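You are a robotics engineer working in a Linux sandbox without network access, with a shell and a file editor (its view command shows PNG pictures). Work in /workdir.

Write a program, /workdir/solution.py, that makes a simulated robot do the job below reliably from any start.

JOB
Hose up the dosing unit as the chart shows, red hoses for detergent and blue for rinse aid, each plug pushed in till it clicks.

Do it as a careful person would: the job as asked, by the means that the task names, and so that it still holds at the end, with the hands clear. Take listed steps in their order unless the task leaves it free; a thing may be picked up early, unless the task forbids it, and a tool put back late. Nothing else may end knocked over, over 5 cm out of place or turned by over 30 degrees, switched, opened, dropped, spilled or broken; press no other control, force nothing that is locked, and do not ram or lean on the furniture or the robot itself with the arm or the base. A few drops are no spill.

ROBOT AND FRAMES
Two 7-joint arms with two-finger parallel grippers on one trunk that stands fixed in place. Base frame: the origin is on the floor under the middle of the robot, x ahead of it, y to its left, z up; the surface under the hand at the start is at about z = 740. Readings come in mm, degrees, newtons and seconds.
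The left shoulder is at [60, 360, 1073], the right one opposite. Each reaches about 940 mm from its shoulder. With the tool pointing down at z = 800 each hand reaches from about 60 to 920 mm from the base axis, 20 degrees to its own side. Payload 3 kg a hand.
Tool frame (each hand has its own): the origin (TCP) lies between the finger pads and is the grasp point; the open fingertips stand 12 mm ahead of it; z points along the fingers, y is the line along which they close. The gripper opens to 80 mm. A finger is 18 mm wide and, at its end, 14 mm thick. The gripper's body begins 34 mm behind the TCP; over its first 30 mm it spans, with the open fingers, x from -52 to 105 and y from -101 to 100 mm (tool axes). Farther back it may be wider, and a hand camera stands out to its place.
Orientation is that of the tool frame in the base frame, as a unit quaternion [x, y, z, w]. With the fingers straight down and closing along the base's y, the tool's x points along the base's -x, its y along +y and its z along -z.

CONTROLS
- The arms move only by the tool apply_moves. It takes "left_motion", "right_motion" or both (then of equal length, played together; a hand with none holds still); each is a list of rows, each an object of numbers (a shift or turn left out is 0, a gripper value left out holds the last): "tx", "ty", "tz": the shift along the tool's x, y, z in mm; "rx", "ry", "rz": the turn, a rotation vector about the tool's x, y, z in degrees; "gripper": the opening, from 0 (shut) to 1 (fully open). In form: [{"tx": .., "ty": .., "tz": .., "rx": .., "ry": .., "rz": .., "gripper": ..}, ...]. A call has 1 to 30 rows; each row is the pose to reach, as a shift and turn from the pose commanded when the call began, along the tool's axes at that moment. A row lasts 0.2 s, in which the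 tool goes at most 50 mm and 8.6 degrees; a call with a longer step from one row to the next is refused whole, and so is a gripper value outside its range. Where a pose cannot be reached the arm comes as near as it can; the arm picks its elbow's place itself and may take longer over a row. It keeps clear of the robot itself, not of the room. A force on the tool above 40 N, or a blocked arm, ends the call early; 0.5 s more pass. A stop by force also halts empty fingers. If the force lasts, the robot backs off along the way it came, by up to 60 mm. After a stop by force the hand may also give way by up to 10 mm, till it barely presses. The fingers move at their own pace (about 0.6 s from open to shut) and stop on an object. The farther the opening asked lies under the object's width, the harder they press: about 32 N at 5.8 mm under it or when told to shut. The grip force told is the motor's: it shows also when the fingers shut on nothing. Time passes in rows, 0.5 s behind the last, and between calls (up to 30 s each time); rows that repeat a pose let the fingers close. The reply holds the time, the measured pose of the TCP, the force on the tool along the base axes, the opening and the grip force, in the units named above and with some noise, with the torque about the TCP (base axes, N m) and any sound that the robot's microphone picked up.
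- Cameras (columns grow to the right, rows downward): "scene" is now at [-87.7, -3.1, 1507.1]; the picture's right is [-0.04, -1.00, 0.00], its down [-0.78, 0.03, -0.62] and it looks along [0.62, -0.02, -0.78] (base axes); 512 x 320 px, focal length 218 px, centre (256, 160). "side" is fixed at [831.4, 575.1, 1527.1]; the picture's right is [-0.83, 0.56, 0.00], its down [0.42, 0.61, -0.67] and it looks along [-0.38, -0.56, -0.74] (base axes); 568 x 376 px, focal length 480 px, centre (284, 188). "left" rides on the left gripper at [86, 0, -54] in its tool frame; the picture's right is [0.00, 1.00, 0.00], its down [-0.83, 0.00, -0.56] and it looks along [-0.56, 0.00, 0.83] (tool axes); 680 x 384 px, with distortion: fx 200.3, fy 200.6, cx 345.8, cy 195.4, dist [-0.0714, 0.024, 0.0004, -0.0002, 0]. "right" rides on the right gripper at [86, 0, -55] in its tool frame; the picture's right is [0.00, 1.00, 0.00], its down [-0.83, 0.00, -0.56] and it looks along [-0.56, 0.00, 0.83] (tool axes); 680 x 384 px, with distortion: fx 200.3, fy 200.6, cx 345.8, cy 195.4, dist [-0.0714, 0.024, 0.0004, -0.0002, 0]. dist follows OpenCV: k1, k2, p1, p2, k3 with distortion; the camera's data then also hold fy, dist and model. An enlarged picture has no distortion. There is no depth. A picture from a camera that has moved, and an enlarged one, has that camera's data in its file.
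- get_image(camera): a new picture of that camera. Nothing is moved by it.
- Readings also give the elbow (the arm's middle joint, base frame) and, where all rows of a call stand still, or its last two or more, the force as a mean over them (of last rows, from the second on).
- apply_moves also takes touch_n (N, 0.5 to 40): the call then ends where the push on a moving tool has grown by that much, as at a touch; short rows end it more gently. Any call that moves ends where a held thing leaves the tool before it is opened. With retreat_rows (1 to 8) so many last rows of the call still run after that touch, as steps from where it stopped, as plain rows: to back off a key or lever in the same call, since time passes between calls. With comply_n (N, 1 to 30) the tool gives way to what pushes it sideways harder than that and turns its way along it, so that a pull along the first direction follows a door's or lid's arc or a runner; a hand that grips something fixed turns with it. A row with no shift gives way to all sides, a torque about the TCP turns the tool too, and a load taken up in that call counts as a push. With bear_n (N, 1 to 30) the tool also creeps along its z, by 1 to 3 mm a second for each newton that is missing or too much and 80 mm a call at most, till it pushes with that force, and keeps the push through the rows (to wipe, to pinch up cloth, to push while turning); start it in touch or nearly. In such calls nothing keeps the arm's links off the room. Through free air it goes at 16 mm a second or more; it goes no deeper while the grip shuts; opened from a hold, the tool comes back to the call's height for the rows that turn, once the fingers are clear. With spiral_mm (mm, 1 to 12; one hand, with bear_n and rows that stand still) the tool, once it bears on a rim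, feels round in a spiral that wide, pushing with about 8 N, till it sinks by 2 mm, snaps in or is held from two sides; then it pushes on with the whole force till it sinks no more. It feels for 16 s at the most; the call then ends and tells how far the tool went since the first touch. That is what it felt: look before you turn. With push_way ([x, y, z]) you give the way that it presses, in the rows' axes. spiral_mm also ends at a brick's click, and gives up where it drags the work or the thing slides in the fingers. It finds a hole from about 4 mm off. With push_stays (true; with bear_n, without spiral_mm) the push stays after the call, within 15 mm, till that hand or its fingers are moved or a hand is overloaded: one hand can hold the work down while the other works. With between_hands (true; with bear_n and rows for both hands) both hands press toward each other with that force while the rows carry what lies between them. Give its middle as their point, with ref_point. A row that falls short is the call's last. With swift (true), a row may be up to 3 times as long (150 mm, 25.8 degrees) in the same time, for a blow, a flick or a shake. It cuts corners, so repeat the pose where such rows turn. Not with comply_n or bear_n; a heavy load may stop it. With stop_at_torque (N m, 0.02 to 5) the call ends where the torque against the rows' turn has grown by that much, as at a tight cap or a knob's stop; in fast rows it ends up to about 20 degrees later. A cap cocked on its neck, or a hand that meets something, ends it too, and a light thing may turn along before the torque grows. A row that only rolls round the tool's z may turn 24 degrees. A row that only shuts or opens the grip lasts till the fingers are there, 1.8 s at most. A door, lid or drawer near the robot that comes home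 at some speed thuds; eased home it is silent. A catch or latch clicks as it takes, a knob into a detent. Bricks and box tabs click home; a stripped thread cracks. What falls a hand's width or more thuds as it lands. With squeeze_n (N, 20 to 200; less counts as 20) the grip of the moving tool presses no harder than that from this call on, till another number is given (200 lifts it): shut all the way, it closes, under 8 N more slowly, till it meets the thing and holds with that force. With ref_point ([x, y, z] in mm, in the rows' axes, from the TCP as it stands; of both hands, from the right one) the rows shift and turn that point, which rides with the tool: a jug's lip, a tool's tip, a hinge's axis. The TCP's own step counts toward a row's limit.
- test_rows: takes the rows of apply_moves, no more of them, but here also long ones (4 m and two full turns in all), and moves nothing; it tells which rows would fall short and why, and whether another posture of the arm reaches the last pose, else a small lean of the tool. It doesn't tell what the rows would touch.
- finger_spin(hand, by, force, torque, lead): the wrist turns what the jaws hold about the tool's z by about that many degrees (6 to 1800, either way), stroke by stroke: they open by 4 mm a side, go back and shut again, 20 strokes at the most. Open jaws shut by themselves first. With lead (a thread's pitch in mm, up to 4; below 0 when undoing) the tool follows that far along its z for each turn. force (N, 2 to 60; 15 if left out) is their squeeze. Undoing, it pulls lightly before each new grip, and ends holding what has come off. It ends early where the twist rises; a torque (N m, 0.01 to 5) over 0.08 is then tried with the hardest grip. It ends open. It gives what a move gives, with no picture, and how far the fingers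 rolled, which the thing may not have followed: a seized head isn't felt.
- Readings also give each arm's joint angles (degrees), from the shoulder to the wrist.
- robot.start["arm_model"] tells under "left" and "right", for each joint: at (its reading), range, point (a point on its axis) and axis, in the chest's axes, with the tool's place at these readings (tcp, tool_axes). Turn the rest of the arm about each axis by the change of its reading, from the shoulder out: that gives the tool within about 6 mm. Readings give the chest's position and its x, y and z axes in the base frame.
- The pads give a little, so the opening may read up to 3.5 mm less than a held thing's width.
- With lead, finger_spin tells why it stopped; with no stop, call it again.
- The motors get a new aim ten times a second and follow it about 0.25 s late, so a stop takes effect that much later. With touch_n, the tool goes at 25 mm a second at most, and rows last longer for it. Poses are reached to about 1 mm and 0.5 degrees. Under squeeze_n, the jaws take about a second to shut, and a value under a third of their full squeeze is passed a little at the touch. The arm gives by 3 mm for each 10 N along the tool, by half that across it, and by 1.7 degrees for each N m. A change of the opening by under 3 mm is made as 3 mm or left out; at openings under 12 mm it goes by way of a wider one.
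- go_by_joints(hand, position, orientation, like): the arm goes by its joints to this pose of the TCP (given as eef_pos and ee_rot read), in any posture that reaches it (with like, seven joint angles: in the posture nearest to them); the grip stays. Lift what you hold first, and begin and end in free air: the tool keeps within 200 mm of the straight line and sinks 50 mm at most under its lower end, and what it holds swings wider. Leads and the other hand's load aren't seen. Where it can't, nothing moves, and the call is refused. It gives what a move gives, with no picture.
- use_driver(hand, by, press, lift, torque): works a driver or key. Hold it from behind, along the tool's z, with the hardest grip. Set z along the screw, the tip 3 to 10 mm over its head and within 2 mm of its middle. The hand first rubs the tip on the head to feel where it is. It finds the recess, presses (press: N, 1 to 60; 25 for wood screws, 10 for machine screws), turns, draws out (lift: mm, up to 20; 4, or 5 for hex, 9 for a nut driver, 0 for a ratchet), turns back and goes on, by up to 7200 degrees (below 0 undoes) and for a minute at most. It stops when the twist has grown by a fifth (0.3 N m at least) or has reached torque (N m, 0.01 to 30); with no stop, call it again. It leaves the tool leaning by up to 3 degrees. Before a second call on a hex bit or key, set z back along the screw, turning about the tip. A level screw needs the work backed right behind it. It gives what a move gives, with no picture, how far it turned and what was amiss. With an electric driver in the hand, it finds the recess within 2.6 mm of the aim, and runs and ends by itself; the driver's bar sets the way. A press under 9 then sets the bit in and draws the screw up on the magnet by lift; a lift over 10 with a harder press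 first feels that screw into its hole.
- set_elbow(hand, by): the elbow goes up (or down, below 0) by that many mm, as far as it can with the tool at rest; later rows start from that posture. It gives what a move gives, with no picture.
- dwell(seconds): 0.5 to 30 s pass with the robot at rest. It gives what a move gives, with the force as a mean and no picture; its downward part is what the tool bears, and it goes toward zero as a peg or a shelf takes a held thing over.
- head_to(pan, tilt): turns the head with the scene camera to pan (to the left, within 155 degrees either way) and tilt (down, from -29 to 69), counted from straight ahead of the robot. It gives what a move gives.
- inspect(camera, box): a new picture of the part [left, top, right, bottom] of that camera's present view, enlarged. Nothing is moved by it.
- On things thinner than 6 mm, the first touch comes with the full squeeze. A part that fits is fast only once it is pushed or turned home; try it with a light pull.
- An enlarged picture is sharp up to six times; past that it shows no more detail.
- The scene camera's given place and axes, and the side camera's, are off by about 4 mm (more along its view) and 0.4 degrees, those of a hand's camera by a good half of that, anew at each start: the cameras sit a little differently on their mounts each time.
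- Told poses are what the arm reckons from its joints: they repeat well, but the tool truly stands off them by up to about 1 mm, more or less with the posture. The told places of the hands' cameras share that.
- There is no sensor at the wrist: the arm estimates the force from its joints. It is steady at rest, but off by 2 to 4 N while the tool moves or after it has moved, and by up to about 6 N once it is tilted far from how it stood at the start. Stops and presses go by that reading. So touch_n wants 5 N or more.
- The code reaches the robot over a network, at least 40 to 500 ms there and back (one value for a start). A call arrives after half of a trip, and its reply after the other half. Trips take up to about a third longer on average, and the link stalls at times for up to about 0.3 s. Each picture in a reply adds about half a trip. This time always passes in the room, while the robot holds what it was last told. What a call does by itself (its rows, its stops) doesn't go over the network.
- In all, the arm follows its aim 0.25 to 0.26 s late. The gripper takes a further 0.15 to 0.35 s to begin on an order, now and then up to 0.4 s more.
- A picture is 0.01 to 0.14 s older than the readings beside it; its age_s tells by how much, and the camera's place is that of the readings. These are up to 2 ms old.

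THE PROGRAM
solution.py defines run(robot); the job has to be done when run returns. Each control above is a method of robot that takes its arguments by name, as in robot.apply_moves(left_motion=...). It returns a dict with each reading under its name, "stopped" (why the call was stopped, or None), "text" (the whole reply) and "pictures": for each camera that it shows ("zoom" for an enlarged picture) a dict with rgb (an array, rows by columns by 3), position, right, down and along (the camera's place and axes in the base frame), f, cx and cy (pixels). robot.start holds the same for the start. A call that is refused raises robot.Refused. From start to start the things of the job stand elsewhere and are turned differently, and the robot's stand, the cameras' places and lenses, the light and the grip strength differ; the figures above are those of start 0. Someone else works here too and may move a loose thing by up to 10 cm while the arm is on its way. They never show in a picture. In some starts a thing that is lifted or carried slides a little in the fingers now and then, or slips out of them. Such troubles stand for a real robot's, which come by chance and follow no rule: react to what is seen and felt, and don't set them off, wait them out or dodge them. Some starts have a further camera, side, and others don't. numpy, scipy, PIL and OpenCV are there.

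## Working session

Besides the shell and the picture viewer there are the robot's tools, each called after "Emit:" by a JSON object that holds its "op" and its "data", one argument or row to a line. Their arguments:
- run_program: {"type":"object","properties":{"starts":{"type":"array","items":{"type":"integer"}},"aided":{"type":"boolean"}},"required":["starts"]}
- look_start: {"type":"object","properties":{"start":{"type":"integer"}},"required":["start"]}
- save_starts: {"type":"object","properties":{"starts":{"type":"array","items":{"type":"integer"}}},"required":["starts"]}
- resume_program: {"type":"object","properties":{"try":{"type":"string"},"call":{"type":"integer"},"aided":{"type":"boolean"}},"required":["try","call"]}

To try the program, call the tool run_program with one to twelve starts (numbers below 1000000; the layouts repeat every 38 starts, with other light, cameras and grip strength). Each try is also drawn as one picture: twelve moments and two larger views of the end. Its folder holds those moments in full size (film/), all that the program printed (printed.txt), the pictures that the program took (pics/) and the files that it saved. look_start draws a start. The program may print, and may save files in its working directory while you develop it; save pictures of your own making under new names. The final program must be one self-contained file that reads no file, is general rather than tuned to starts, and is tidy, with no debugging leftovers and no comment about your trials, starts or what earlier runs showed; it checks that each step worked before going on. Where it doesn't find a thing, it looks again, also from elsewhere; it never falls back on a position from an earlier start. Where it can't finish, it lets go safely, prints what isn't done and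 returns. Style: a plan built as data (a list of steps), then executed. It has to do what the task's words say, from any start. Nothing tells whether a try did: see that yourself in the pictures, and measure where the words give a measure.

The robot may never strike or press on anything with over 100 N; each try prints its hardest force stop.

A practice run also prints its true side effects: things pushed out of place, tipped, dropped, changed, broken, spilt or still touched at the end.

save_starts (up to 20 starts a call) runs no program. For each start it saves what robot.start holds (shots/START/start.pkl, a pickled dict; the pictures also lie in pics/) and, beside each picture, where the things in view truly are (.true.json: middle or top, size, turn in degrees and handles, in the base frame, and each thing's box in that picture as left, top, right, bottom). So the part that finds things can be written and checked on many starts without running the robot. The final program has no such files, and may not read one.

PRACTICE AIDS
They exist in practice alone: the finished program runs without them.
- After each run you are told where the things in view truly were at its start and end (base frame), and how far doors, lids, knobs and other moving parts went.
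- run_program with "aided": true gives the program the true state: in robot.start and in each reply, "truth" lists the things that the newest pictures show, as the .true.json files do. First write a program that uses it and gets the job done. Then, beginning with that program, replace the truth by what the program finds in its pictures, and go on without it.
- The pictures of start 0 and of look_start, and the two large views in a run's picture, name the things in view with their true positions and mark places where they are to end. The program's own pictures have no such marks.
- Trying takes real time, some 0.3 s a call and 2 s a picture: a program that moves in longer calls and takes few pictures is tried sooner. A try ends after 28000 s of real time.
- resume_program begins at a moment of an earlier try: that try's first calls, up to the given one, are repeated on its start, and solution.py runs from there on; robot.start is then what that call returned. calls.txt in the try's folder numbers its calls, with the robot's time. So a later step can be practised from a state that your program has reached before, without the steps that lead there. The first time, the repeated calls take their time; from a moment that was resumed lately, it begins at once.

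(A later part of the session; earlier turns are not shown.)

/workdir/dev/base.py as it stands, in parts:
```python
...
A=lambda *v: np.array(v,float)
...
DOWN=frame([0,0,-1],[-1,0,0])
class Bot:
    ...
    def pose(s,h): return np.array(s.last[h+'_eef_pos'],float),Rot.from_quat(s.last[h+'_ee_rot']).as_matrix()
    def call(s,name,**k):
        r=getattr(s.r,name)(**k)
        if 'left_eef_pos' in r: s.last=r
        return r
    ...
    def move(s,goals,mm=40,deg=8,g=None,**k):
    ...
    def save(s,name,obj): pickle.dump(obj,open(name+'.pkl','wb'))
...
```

View /workdir/view/a.png

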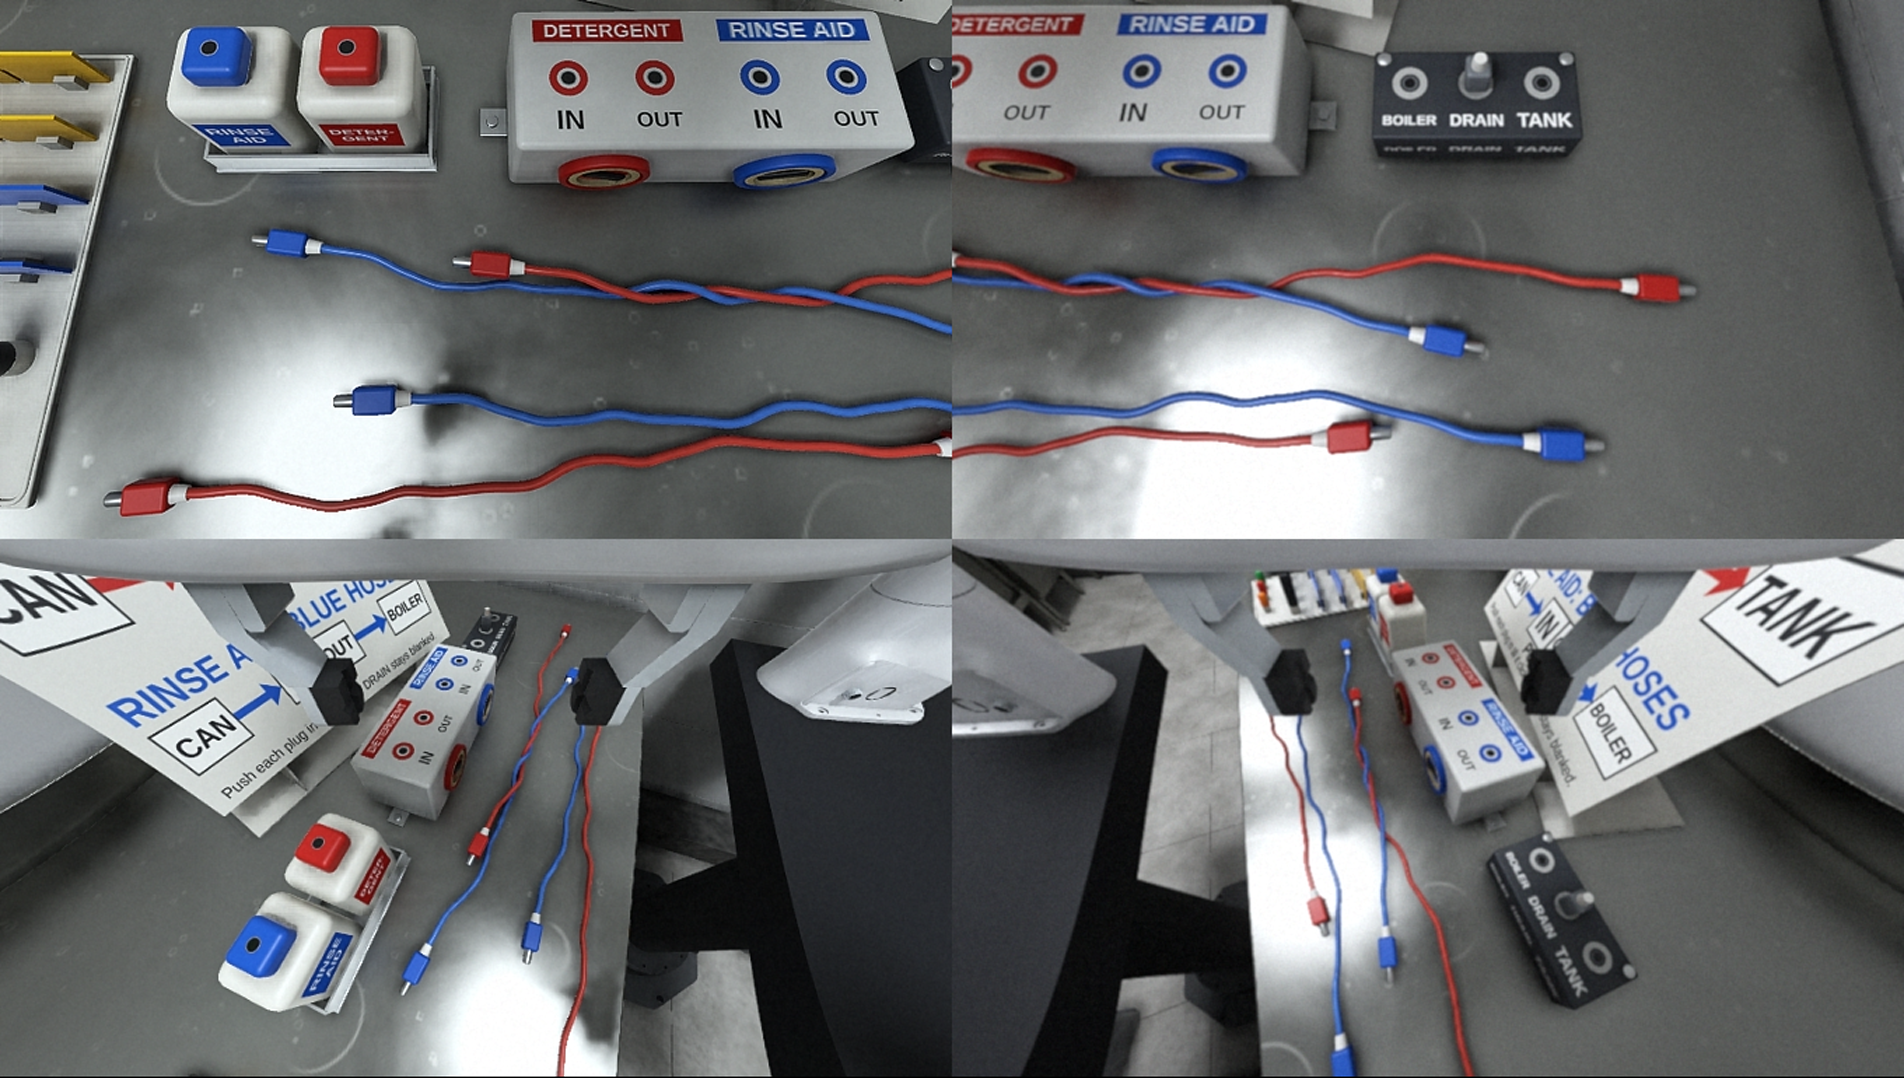

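View /workdir/start0/pics/000_side.png

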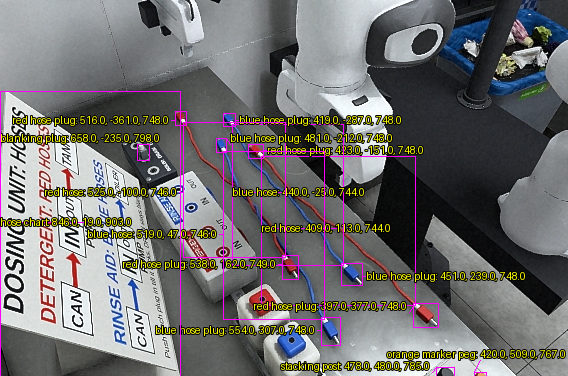

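```bash
cd /workdir; cat dev/base.py > solution.py; cat >> solution.py <<'E'
def E(yaw,tilt): return Rot.from_euler('z',yaw,degrees=True).as_matrix()@Rot.from_euler('y',tilt,degrees=True).as_matrix()@DOWN
def run(robot):
    b=Bot(robot); out={'start':{k:v for k,v in robot.start.items() if k!='pictures'}}
    def shot(h,n,box=None):
        r=b.call('get_image',camera=h) if box is None else b.call('inspect',camera=h,box=box)
        p=list(r['pictures'].values())[0]; out[n]=dict(p,tool=b.pose(h),truth=r['truth'],hand=h)
    bl=[t for t in robot.start['truth'] if t['name']=='blanking plug'][0]['centre']; bx,by=bl[:2]; out['blank']=bl
    r=b.move({'left':(A(bx-110,by+430,1080),E(0,12)),'right':(A(bx-110,by+20,1080),E(0,12))})
    for h in ('left','right'): shot(h,h+'A',[166,44,526,247])
    b.save('data',out)
E
timeout 500 python3 dev/scan.py 42 boiler tank bout bin rout rin rcan bcan
```

```text
== boiler
psi   20 clear    3 |  7( -38, 40)      --           --           --           --      |  8( 156, 41)  9( 155, 47) 13( 151, 43) 17( 147, 36) 20( 144, 39) |
psi   30 clear    3 |      --           --           --           --           --      | 13( 151, 45) 17( 147, 45) 21( 143, 40) 23( 141, 36) 31( 133, 32) |
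psi   40 clear    3 |      --           --           --           --           --      | 23( 141, 41) 28( 136, 41) 33( 131, 34) 34( 130, 29) 46( 118, 20) |
== tank
psi  -40 clear    3 |      --           --           --           --           --      | 25(  68, -8) 34(-117,  1) 27(-110, -6) 29(  10, -4) 29(-116, -4) |
psi  -30 clear    3 |      --           --           --           --           --      | 37(-127,  6) 31(-133, 16) 32(-132, 10) 29(-117, -4) 27(-135, 10) |
psi  -20 clear    3 |      --           --           --           --           --      | 26(-138, 22) 20(-144, 28) 21(-143, 22) 27(-136, 10) 16(-148, 18) |
psi  -10 clear    3 |      --           --           --           --           --      | 15(-149, 30)  9(-155, 33)  9(-155, 26) 15(-149, 18) 11( 153, 26) |
psi    0 clear    7 |      --           --           --           --           --      |  4(-160, 32)  5( 159, 38)  9( 155, 35) 11( 153, 26) 14( 150, 38) |
psi   10 clear   10 |      --           --           --           --           --      |  7( 157, 44)  9( 155, 47) 13( 151, 45) 15( 149, 37) 20( 144, 39) |
psi   20 clear   10 |      --           --           --           --           --      | 12( 152, 46) 17( 147, 46) 21( 143, 42) 20( 144, 39) 30( 134, 35) |
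psi   30 clear   10 |      --           --           --           --           --      | 22( 142, 44) 29( 135, 41) 33( 131, 37) 31( 133, 32) 45( 119, 22) |
psi   40 clear   10 |      --           --           --           --           --      | 35( 129, 32) 37( 121, 22) 45( 116, 18) 46( 118, 20) 53(  99, 20) |
psi   50 clear   10 |      --           --           --           --           --      | 38( 112, 24) 37( 101, 21) 45(  98, 26) 54( 101, 27) 53(  78, 22) |
psi   60 clear   10 |      --           --           --           --           --      | 38(  96, 30) 37(  84, 28) 46(  82, 32) 54(  80, 26) 56(  79, 43) |
psi   70 clear   10 |      --           --           --           --           --      | 39(  78, 31) 40(  75, 39) 49(  80, 50) 57(  80, 46) 61(  85, 66) |
psi   80 clear   10 |      --           --           --           --           --      | 43(  87, 64) 44(  76, 58) 54(  82, 69) 62(  71, 53) 66(  69, 64) |
psi   90 clear   10 |      --           --           --           --           --      | 48(  86, 79) 49(  73, 69) 58(  67, 66) 66(  61, 58) 70(  44, 59) |
== bout
psi  -40 clear    7 | 24(-140, 35) 28( 136, 24) 33( 131, 21) 34( 130, 20) 35( 111,  2) | 34(  15, 24) 40(  24, 19) 40(  16, 18) 31(   3, 25) 46(  17, 13) |
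psi  -30 clear   10 | 25( 139, 19) 30( 134, 10) 35( 129,  9) 34( 130, 14) 25(-116, 25) | 42(  26, 14) 36(  37,  8) 40(  29,  7) 43(  10, 13) 35(  32,  2) |
psi  -20 clear   10 | 30( 134,  7) 31( 124, -2) 27( 118, -6) 34( 125,  1) 29( -50, -4) | 36(  41,  3) 32(  72, -1) 31(  63, -2) 36(  25,  3) 28(  85, -5) |
psi  -10 clear   10 | 28( 112, -5) 28(  59, -5) 27(  40, -6) 24(  74, -9) 36( -32,  3) | 29(  95, -4) 33( 126,  0) 32( 123, -1) 27(  68, -6) 32( 132,  3) |
psi    0 clear   10 | 31(  43, -2) 36(  15,  3) 36( -16,  3) 32( -26, -1) 31( -30, 14) | 30(-133,  5) 24(-140, 12) 24(-140, 10) 33( 127,  0) 23( 141, 14) |
psi   10 clear   10 | 41(  16,  8) 40(   3, 14) 37(  -6, 14) 42(  -4,  9) 22( -36, 28) | 20( 144, 15) 16( 148, 22) 19( 145, 20) 27( 137, 13) 22(-141, 44) |
psi   20 clear   10 | 37(   7, 19) 31(   0, 26) 28(  -9, 26) 31( -10, 21) 10( -55, 48) | 17( 147, 26) 15( 149, 33) 19( 145, 33) 25( 139, 25) 22( 142, 37) |
psi   30 clear   10 | 28(   4, 31) 22(  -4, 38) 19( -14, 39) 22( -15, 33)      --      | 18( 146, 38) 17( 147, 43) 21( 143, 41) 25( 139, 33) 26( 138, 36) |
psi   40 clear   10 | 19(  -0, 42) 13(  -9, 50) 10( -20, 53) 13( -21, 47)      --      | 21( 143, 42) 22( 142, 42) 27( 137, 37) 31( 133, 31) 36( 128, 30) |
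psi   50 clear   10 | 13(   0, 54)  4( -14, 63)      --       1( -36, 64)      --      | 29( 135, 38) 32( 132, 36) 39( 125, 31) 43( 121, 22) 52( 112, 22) |
psi   60 clear   10 |  4(  -5, 65)      --           --           --           --      | 41( 123, 29) 43( 120, 14) 49( 108, 18) 58( 106, 26) 53(  98, 30) |
psi   70 clear   10 |      --           --           --           --           --      | 46( 103, 14) 41(  98, 20) 48(  87, 20) 60(  95, 35) 55(  82, 33) |
psi   80 clear   10 |      --           --           --           --           --      | 45(  82, 19) 41(  77, 23) 50(  82, 38) 62(  74, 33) 58(  77, 46) |
psi   90 clear   10 |      --           --           --           --           --      | 48(  87, 49) 44(  74, 41) 54(  75, 48) 66(  78, 52) 63(  77, 62) |
== bin
psi  -40 clear    7 | 22( 142, 37) 24(-140, 34) 28( 136, 30) 31( 133, 26) 39( 125, 15) | 28(   9, 31) 34(  15, 25) 34(  11, 25) 25(  -3, 32) 37(   9, 19) |
psi  -30 clear   10 | 22(-141, 44) 24( 140, 19) 28( 136, 18) 29( 135, 24) 38( 122,  5) | 40(  17, 20) 42(  22, 14) 46(  18, 14) 34(   0, 20) 41(  18,  8) |
psi  -20 clear   10 | 23( 141, 15) 28( 136,  7) 33( 131,  6) 32( 132, 12) 19(-123, 39) | 42(  26,  9) 37(  42,  4) 36(  33,  3) 42(   6,  9) 31(  46, -2) |
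psi  -10 clear   10 | 32( 132,  3) 29( 115, -4) 27( 108, -6) 31( 124, -2) 28( -38, -5) | 32(  50, -1) 25(  86, -8) 27(  79, -6) 31(  27, -2) 29( 112, -4) |
psi    0 clear   10 | 24(  85, -9) 30(  46, -3) 30(  35, -3) 26(  58, -7) 37( -17,  4) | 30( 115, -3) 30(-132,  4) 32( 132,  2) 25(  95, -8) 28( 136,  7) |
psi   10 clear   10 | 35(  35,  2) 40(  16,  7) 40(   8,  7) 35(  15,  2) 34( -15, 16) | 26( 138,  7) 20( 144, 14) 23( 141, 13) 34( 130,  4) 23( 141, 18) |
psi   20 clear   10 | 45(  16, 12) 37(   7, 18) 37(   2, 18) 40(  -0, 13) 25( -19, 28) | 21( 143, 19) 18( 146, 26) 22(-141, 46) 28( 136, 16) 23(-141, 36) |
psi   30 clear   10 | 34(  10, 24) 28(   4, 30) 25(  -5, 30) 31(  -2, 25) 16( -25, 42) | 19( 145, 30) 18( 146, 37) 21( 143, 38) 27(-137, 29) 25( 139, 34) |
psi   40 clear   10 | 25(   6, 35) 19(  -1, 42) 19(  -5, 42) 22(  -6, 37)      --      | 21( 143, 41) 21( 143, 41) 25( 139, 36) 31( 133, 27) 33( 131, 30) |
psi   80 clear    3 |  3( -60, 99)      --           --           --           --      | 49( 102, 41) 45(  82, 19) 53(  80, 28) 62(  75, 29) 60(  76, 39) |
psi   90 clear    6 |  6( -52,102)      --           --           --           --      | 51(  75, 28) 47(  75, 34) 57(  76, 43) 70(  82, 52) 64(  78, 57) |
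== rout
psi  -40 clear   10 | 21( 143, 41) 21( 143, 39) 25( 139, 34) 31( 133, 31) 33( 131, 23) | 22(   4, 40) 28(  10, 34) 25(   2, 34) 16( -15, 43) 28(  -0, 28) |
psi  -30 clear   10 | 19(-145, 41) 22(-142, 43) 24(-140, 37) 26( 138, 32) 32( 132, 19) | 31(   7, 28) 37(  14, 22) 34(   5, 22) 25( -10, 30) 40(   7, 16) |
psi  -20 clear   10 | 19(-143, 53) 21( 143, 17) 25( 139, 17) 26( 138, 22) 36( 128,  6) | 40(  10, 17) 44(  20, 11) 43(  11, 10) 34(  -7, 18) 38(  16,  5) |
psi  -10 clear   10 | 21(-142, 13) 29( 135,  6) 31( 133,  5) 28( 136,  9) 26( 107, -7) | 38(  19,  5) 34(  41,  1) 33(  33,  0) 40(  -9,  7) 29(  52, -4) |
psi    0 clear   10 | 32( 132,  1) 30( 106, -3) 28( 100, -5) 30( 123, -3) 29( -30, -4) | 30(  56, -3) 28( 102, -5) 27(  94, -6) 30( -30, -3) 30( 120, -3) |
psi   10 clear   10 | 28(  77, -5) 33(  45,  0) 32(  36, -1) 28(  54, -5) 39(  -9,  6) | 31( 122, -2) 29( 135,  5) 32( 132,  4) 24( 102, -9) 29( 135,  8) |
psi   20 clear   10 | 37(  35,  4) 43(  23, 10) 43(  15, 10) 37(  19,  4) 34(  -7, 17) | 27( 137,  9) 21( 143, 16) 25( 139, 16) 37( 127,  5) 26( 138, 21) |
psi   30 clear   10 | 44(  23, 16) 37(  13, 21) 34(   5, 21) 40(   7, 16) 25( -10, 29) | 24( 140, 22) 22(-142, 43) 25(-139, 37) 33( 131, 18) 26( 138, 33) |
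psi   40 clear    7 | 34(  16, 27) 28(  10, 33) 25(   2, 33) 31(   4, 27) 16( -15, 42) | 23(-141, 34) 21( 143, 39) 25( 139, 33) 33( 131, 24) 31( 133, 30) |
== rin
psi  -60 clear    8 | 43( 121, 16) 40( 124, 28) 49( 115, 19) 56( 106, 32) 55( 108, 22) |      --       4(  -5, 63)  1( -16, 66)      --       4( -18, 61) |
psi  -50 clear    9 | 32( 132, 38) 28( 136, 39) 34( 130, 30) 46( 118, 19) 41( 123, 20) |  7(  -9, 60) 13(  -0, 52) 10( -10, 54)      --      13( -12, 48) |
psi  -40 clear    2 | 22( 142, 42) 21( 143, 42) 25( 139, 37) 32( 132, 31) 31( 133, 28) | 16(  -4, 48) 22(   4, 41) 19(  -5, 41)  4( -42, 59) 22(  -7, 36) |
psi  -20 clear    7 | 18(-146, 47) 19(-143, 52) 21( 143, 24) 24(-140, 37) 29( 135, 15) | 31(  -0, 24) 40(  10, 18) 37(   2, 17) 25( -19, 27) 43(   4, 12) |
psi  -10 clear   10 | 16( 148, 20) 21(-143, 14) 23( 141, 12) 25( 139, 18) 35( 129,  3) | 43(   6, 12) 39(  19,  6) 39(  11,  6) 34( -15, 15) 34( -18,  1) |
psi    0 clear   10 | 26(-138, 11) 32( 132,  2) 34( 129,  1) 29( 135,  5) 24(  82, -9) | 34(  21,  1) 30(  53, -3) 29(  41, -4) 37( -22,  4) 26(  67, -7) |
psi   10 clear   10 | 32( 121, -1) 29(  83, -4) 28(  74, -5) 28( 106, -5) 32(  24, -1) | 27(  70, -6) 30( 119, -3) 27( 114, -6) 28( -42, -5) 33( 125,  0) |
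psi   20 clear   10 | 33(  63, -0) 37(  38,  4) 36(  30,  3) 32(  39, -1) 43(   7, 10) | 33( 128, -0) 27( 137,  8) 31( 133,  7) 21(-135,-12) 31( 133, 13) |
psi   30 clear   10 | 37(  31,  9) 43(  22, 15) 43(  14, 14) 42(  15,  9) 34(   1, 21) | 29( 135, 13) 24( 140, 21) 27( 137, 19) 40( 123,  7) 29( 135, 25) |
psi   40 clear    7 | 40(  21, 20) 34(  16, 26) 34(  12, 26) 37(   9, 20) 25(  -3, 33) | 27( 137, 24) 24(-140, 34) 28( 136, 29) 38( 126, 16) 31( 133, 27) |
== rcan
psi  -60 clear    5 | 31(  80,  8) 36( -95,  4) 42(  97, 32) 49(  82, 29) 53(  92, 24) |      --           --           --           --           --      |
psi  -50 clear   10 | 36(-116,  4) 38( 125,  9) 44( 112, 11) 48( 100, 29) 53( 110, 22) |      --           --           --           --           --      |
psi  -40 clear   10 | 33( 130, 17) 32( 132, 28) 38( 126, 31) 49( 114, 17) 40( 124, 26) |      --       4( -33, 69)      --           --           --      |
psi  -30 clear   10 | 28( 136, 36) 25( 139, 43) 29( 135, 38) 36( 128, 33) 31( 133, 32) |      --      19( -12, 52) 10( -40, 60)      --      19( -24, 49) |
psi  -20 clear   10 | 22( 142, 45) 21( 143, 44) 24( 140, 42) 29( 135, 36) 28( 136, 36) | 16( -31, 51) 28(  -6, 39) 25( -17, 41)      --      28( -18, 34) |
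psi  -10 clear   10 | 21(-143, 46) 22(-142, 53) 25(-139, 47) 26(-138, 38) 30( 134, 26) | 28( -17, 35) 37(  -3, 26) 34( -13, 28)      --      40(  -9, 21) |
psi    0 clear   10 | 22(-141, 59) 25( 139, 22) 28( 136, 22) 28( 136, 26) 37( 127, 14) | 40(  -9, 22) 48(   7, 15) 48(  -1, 15)      --      43( -12, 10) |
psi   10 clear   10 | 27( 137, 17) 35( 129, 12) 37( 127, 11) 34( 130, 15) 39( 108,  6) | 44( -12, 11) 38(  25,  5) 39( -26,  6) 34( -47, 22) 35( -36,  2) |
psi   20 clear   10 | 37( 126,  6) 37( 106,  4) 36( 101,  3) 38( 112,  5) 36(  69,  3) | 36( -36,  3) 33(  63, -0) 32(  47, -1) 43( -45, 10) 31(  68, -2) |
psi   30 clear   10 | 30(  86, -3) 32(  68,  7) 39(  64,  6) 37(  76,  4) 43(  39, 10) | 31(  65, -2) 35( 101,  2) 28(  82, -5) 40( -64,  7) 38( 102,  5) |
psi   40 clear   10 | 29(  56,  9) 32(  42, 14) 39(  38, 14) 42(  41,  9) 52(  23, 19) | 39( 101,  6) 46( 118, 14) 45( 111, 12) 34( -61,  1) 50( 114, 18) |
psi   50 clear   10 | 31(  39, 19) 35(  32, 25) 43(  24, 24) 47(  25, 19) 40(  17, 31) | 49( 113, 16) 43( 121, 14) 49( 115, 19) 31(  52, -2) 51( 113, 22) |
psi   60 clear    6 | 35(  28, 29) 37(  24, 35) 37(  21, 35) 40(  19, 30) 28(   9, 41) | 52( 112, 20) 48( 116, 17) 54( 110, 23) 47(  81, 14) 58( 106, 26) |
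psi   70 clear    6 | 34(  24, 39) 28(  20, 45) 28(  17, 45) 31(  15, 41) 22(  10, 53) | 57( 105, 24) 55( 109, 26) 61( 103, 29) 51(  70, 18) 59( 105, 39) |
psi   80 clear    6 | 25(  20, 49) 22(  20, 55) 19(  13, 55) 22(  12, 52) 13(   6, 63) | 60( 104, 37) 64(  99, 31) 64( 100, 41) 62(  70, 29) 61(  75, 28) |
psi   90 clear    6 | 19(  20, 59) 13(  16, 64) 13(  14, 65) 16(  12, 62)  4(   2, 74) | 62(  77, 29) 61( 103, 53) 73(  83, 40)      --      75(  75, 42) |
== bcan
psi  -60 clear   10 | 31(  81, 33) 31(  81, 19) 40(  88, 37) 49(  76, 36) 49(  84, 27) |      --           --           --           --           --      |
psi  -50 clear   10 | 29( -82,  3) 34(-106,  2) 39(  97, 17) 46(  78, 18) 49(  98, 18) |      --           --           --           --           --      |
psi  -40 clear   10 | 35(-123,  3) 34( 130, 11) 42( 121,  9) 47( 101, 17) 47( 117, 23) |      --           --           --           --           --      |
psi  -30 clear   10 | 31( 133, 19) 29( 135, 30) 35( 129, 38) 45( 119, 26) 35( 129, 33) |      --           --           --           --           --      |
psi  -20 clear   10 | 26( 138, 36) 23( 141, 44) 26( 138, 42) 33( 131, 34) 28( 136, 38) |      --           --           --           --           --      |
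psi  -10 clear   10 | 21( 143, 46) 20( 144, 44) 23( 141, 43) 27( 137, 38) 27(-137, 39) |      --      22( -31, 43)      --           --           --      |
psi    0 clear   10 | 20(-144, 47) 22(-142, 54) 24(-140, 52) 26(-138, 41) 30( 134, 24) |      --      34( -19, 28) 22( -55, 39)      --      31( -38, 27) |
psi   10 clear   10 | 21( 143, 27) 25( 139, 21) 28( 136, 21) 29( 135, 24) 38( 126, 13) |      --      46( -12, 15) 37( -33, 20)      --      46( -24, 13) |
psi   20 clear   10 | 27( 137, 17) 34( 129, 12) 39( 125, 11) 37( 127, 14) 37( 105,  4) | 40( -36, 16) 40( -33,  7) 43( -36, 10)      --      40( -48,  7) |
psi   30 clear   10 | 36( 128,  4) 34( 105,  3) 34(  97,  1) 38( 107,  5) 37(  64,  4) | 41( -46,  8) 34( -53,  1) 38( -56,  5)      --      37( -71,  6) |
psi   40 clear   10 | 30(  89,  5) 29(  68,  8) 36(  60,  7) 38(  69,  5) 44(  36, 11) | 40( -72,  8) 32(  79, -1) 40( -81,  7)      --      37( -81,  4) |
psi   50 clear   10 | 27(  54, 10) 29(  45, 16) 37(  37, 15) 43(  41, 12) 49(  23, 21) | 35( -69,  2) 44( 104, 11) 35( -76,  2)      --      37(  81,  4) |
psi   60 clear    5 | 29(  37, 20) 32(  30, 25) 41(  27, 26) 46(  24, 21) 37(  16, 32) | 37(  73,  4) 53( 111, 23) 41(  81,  8)      --      56(  98, 23) |
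```

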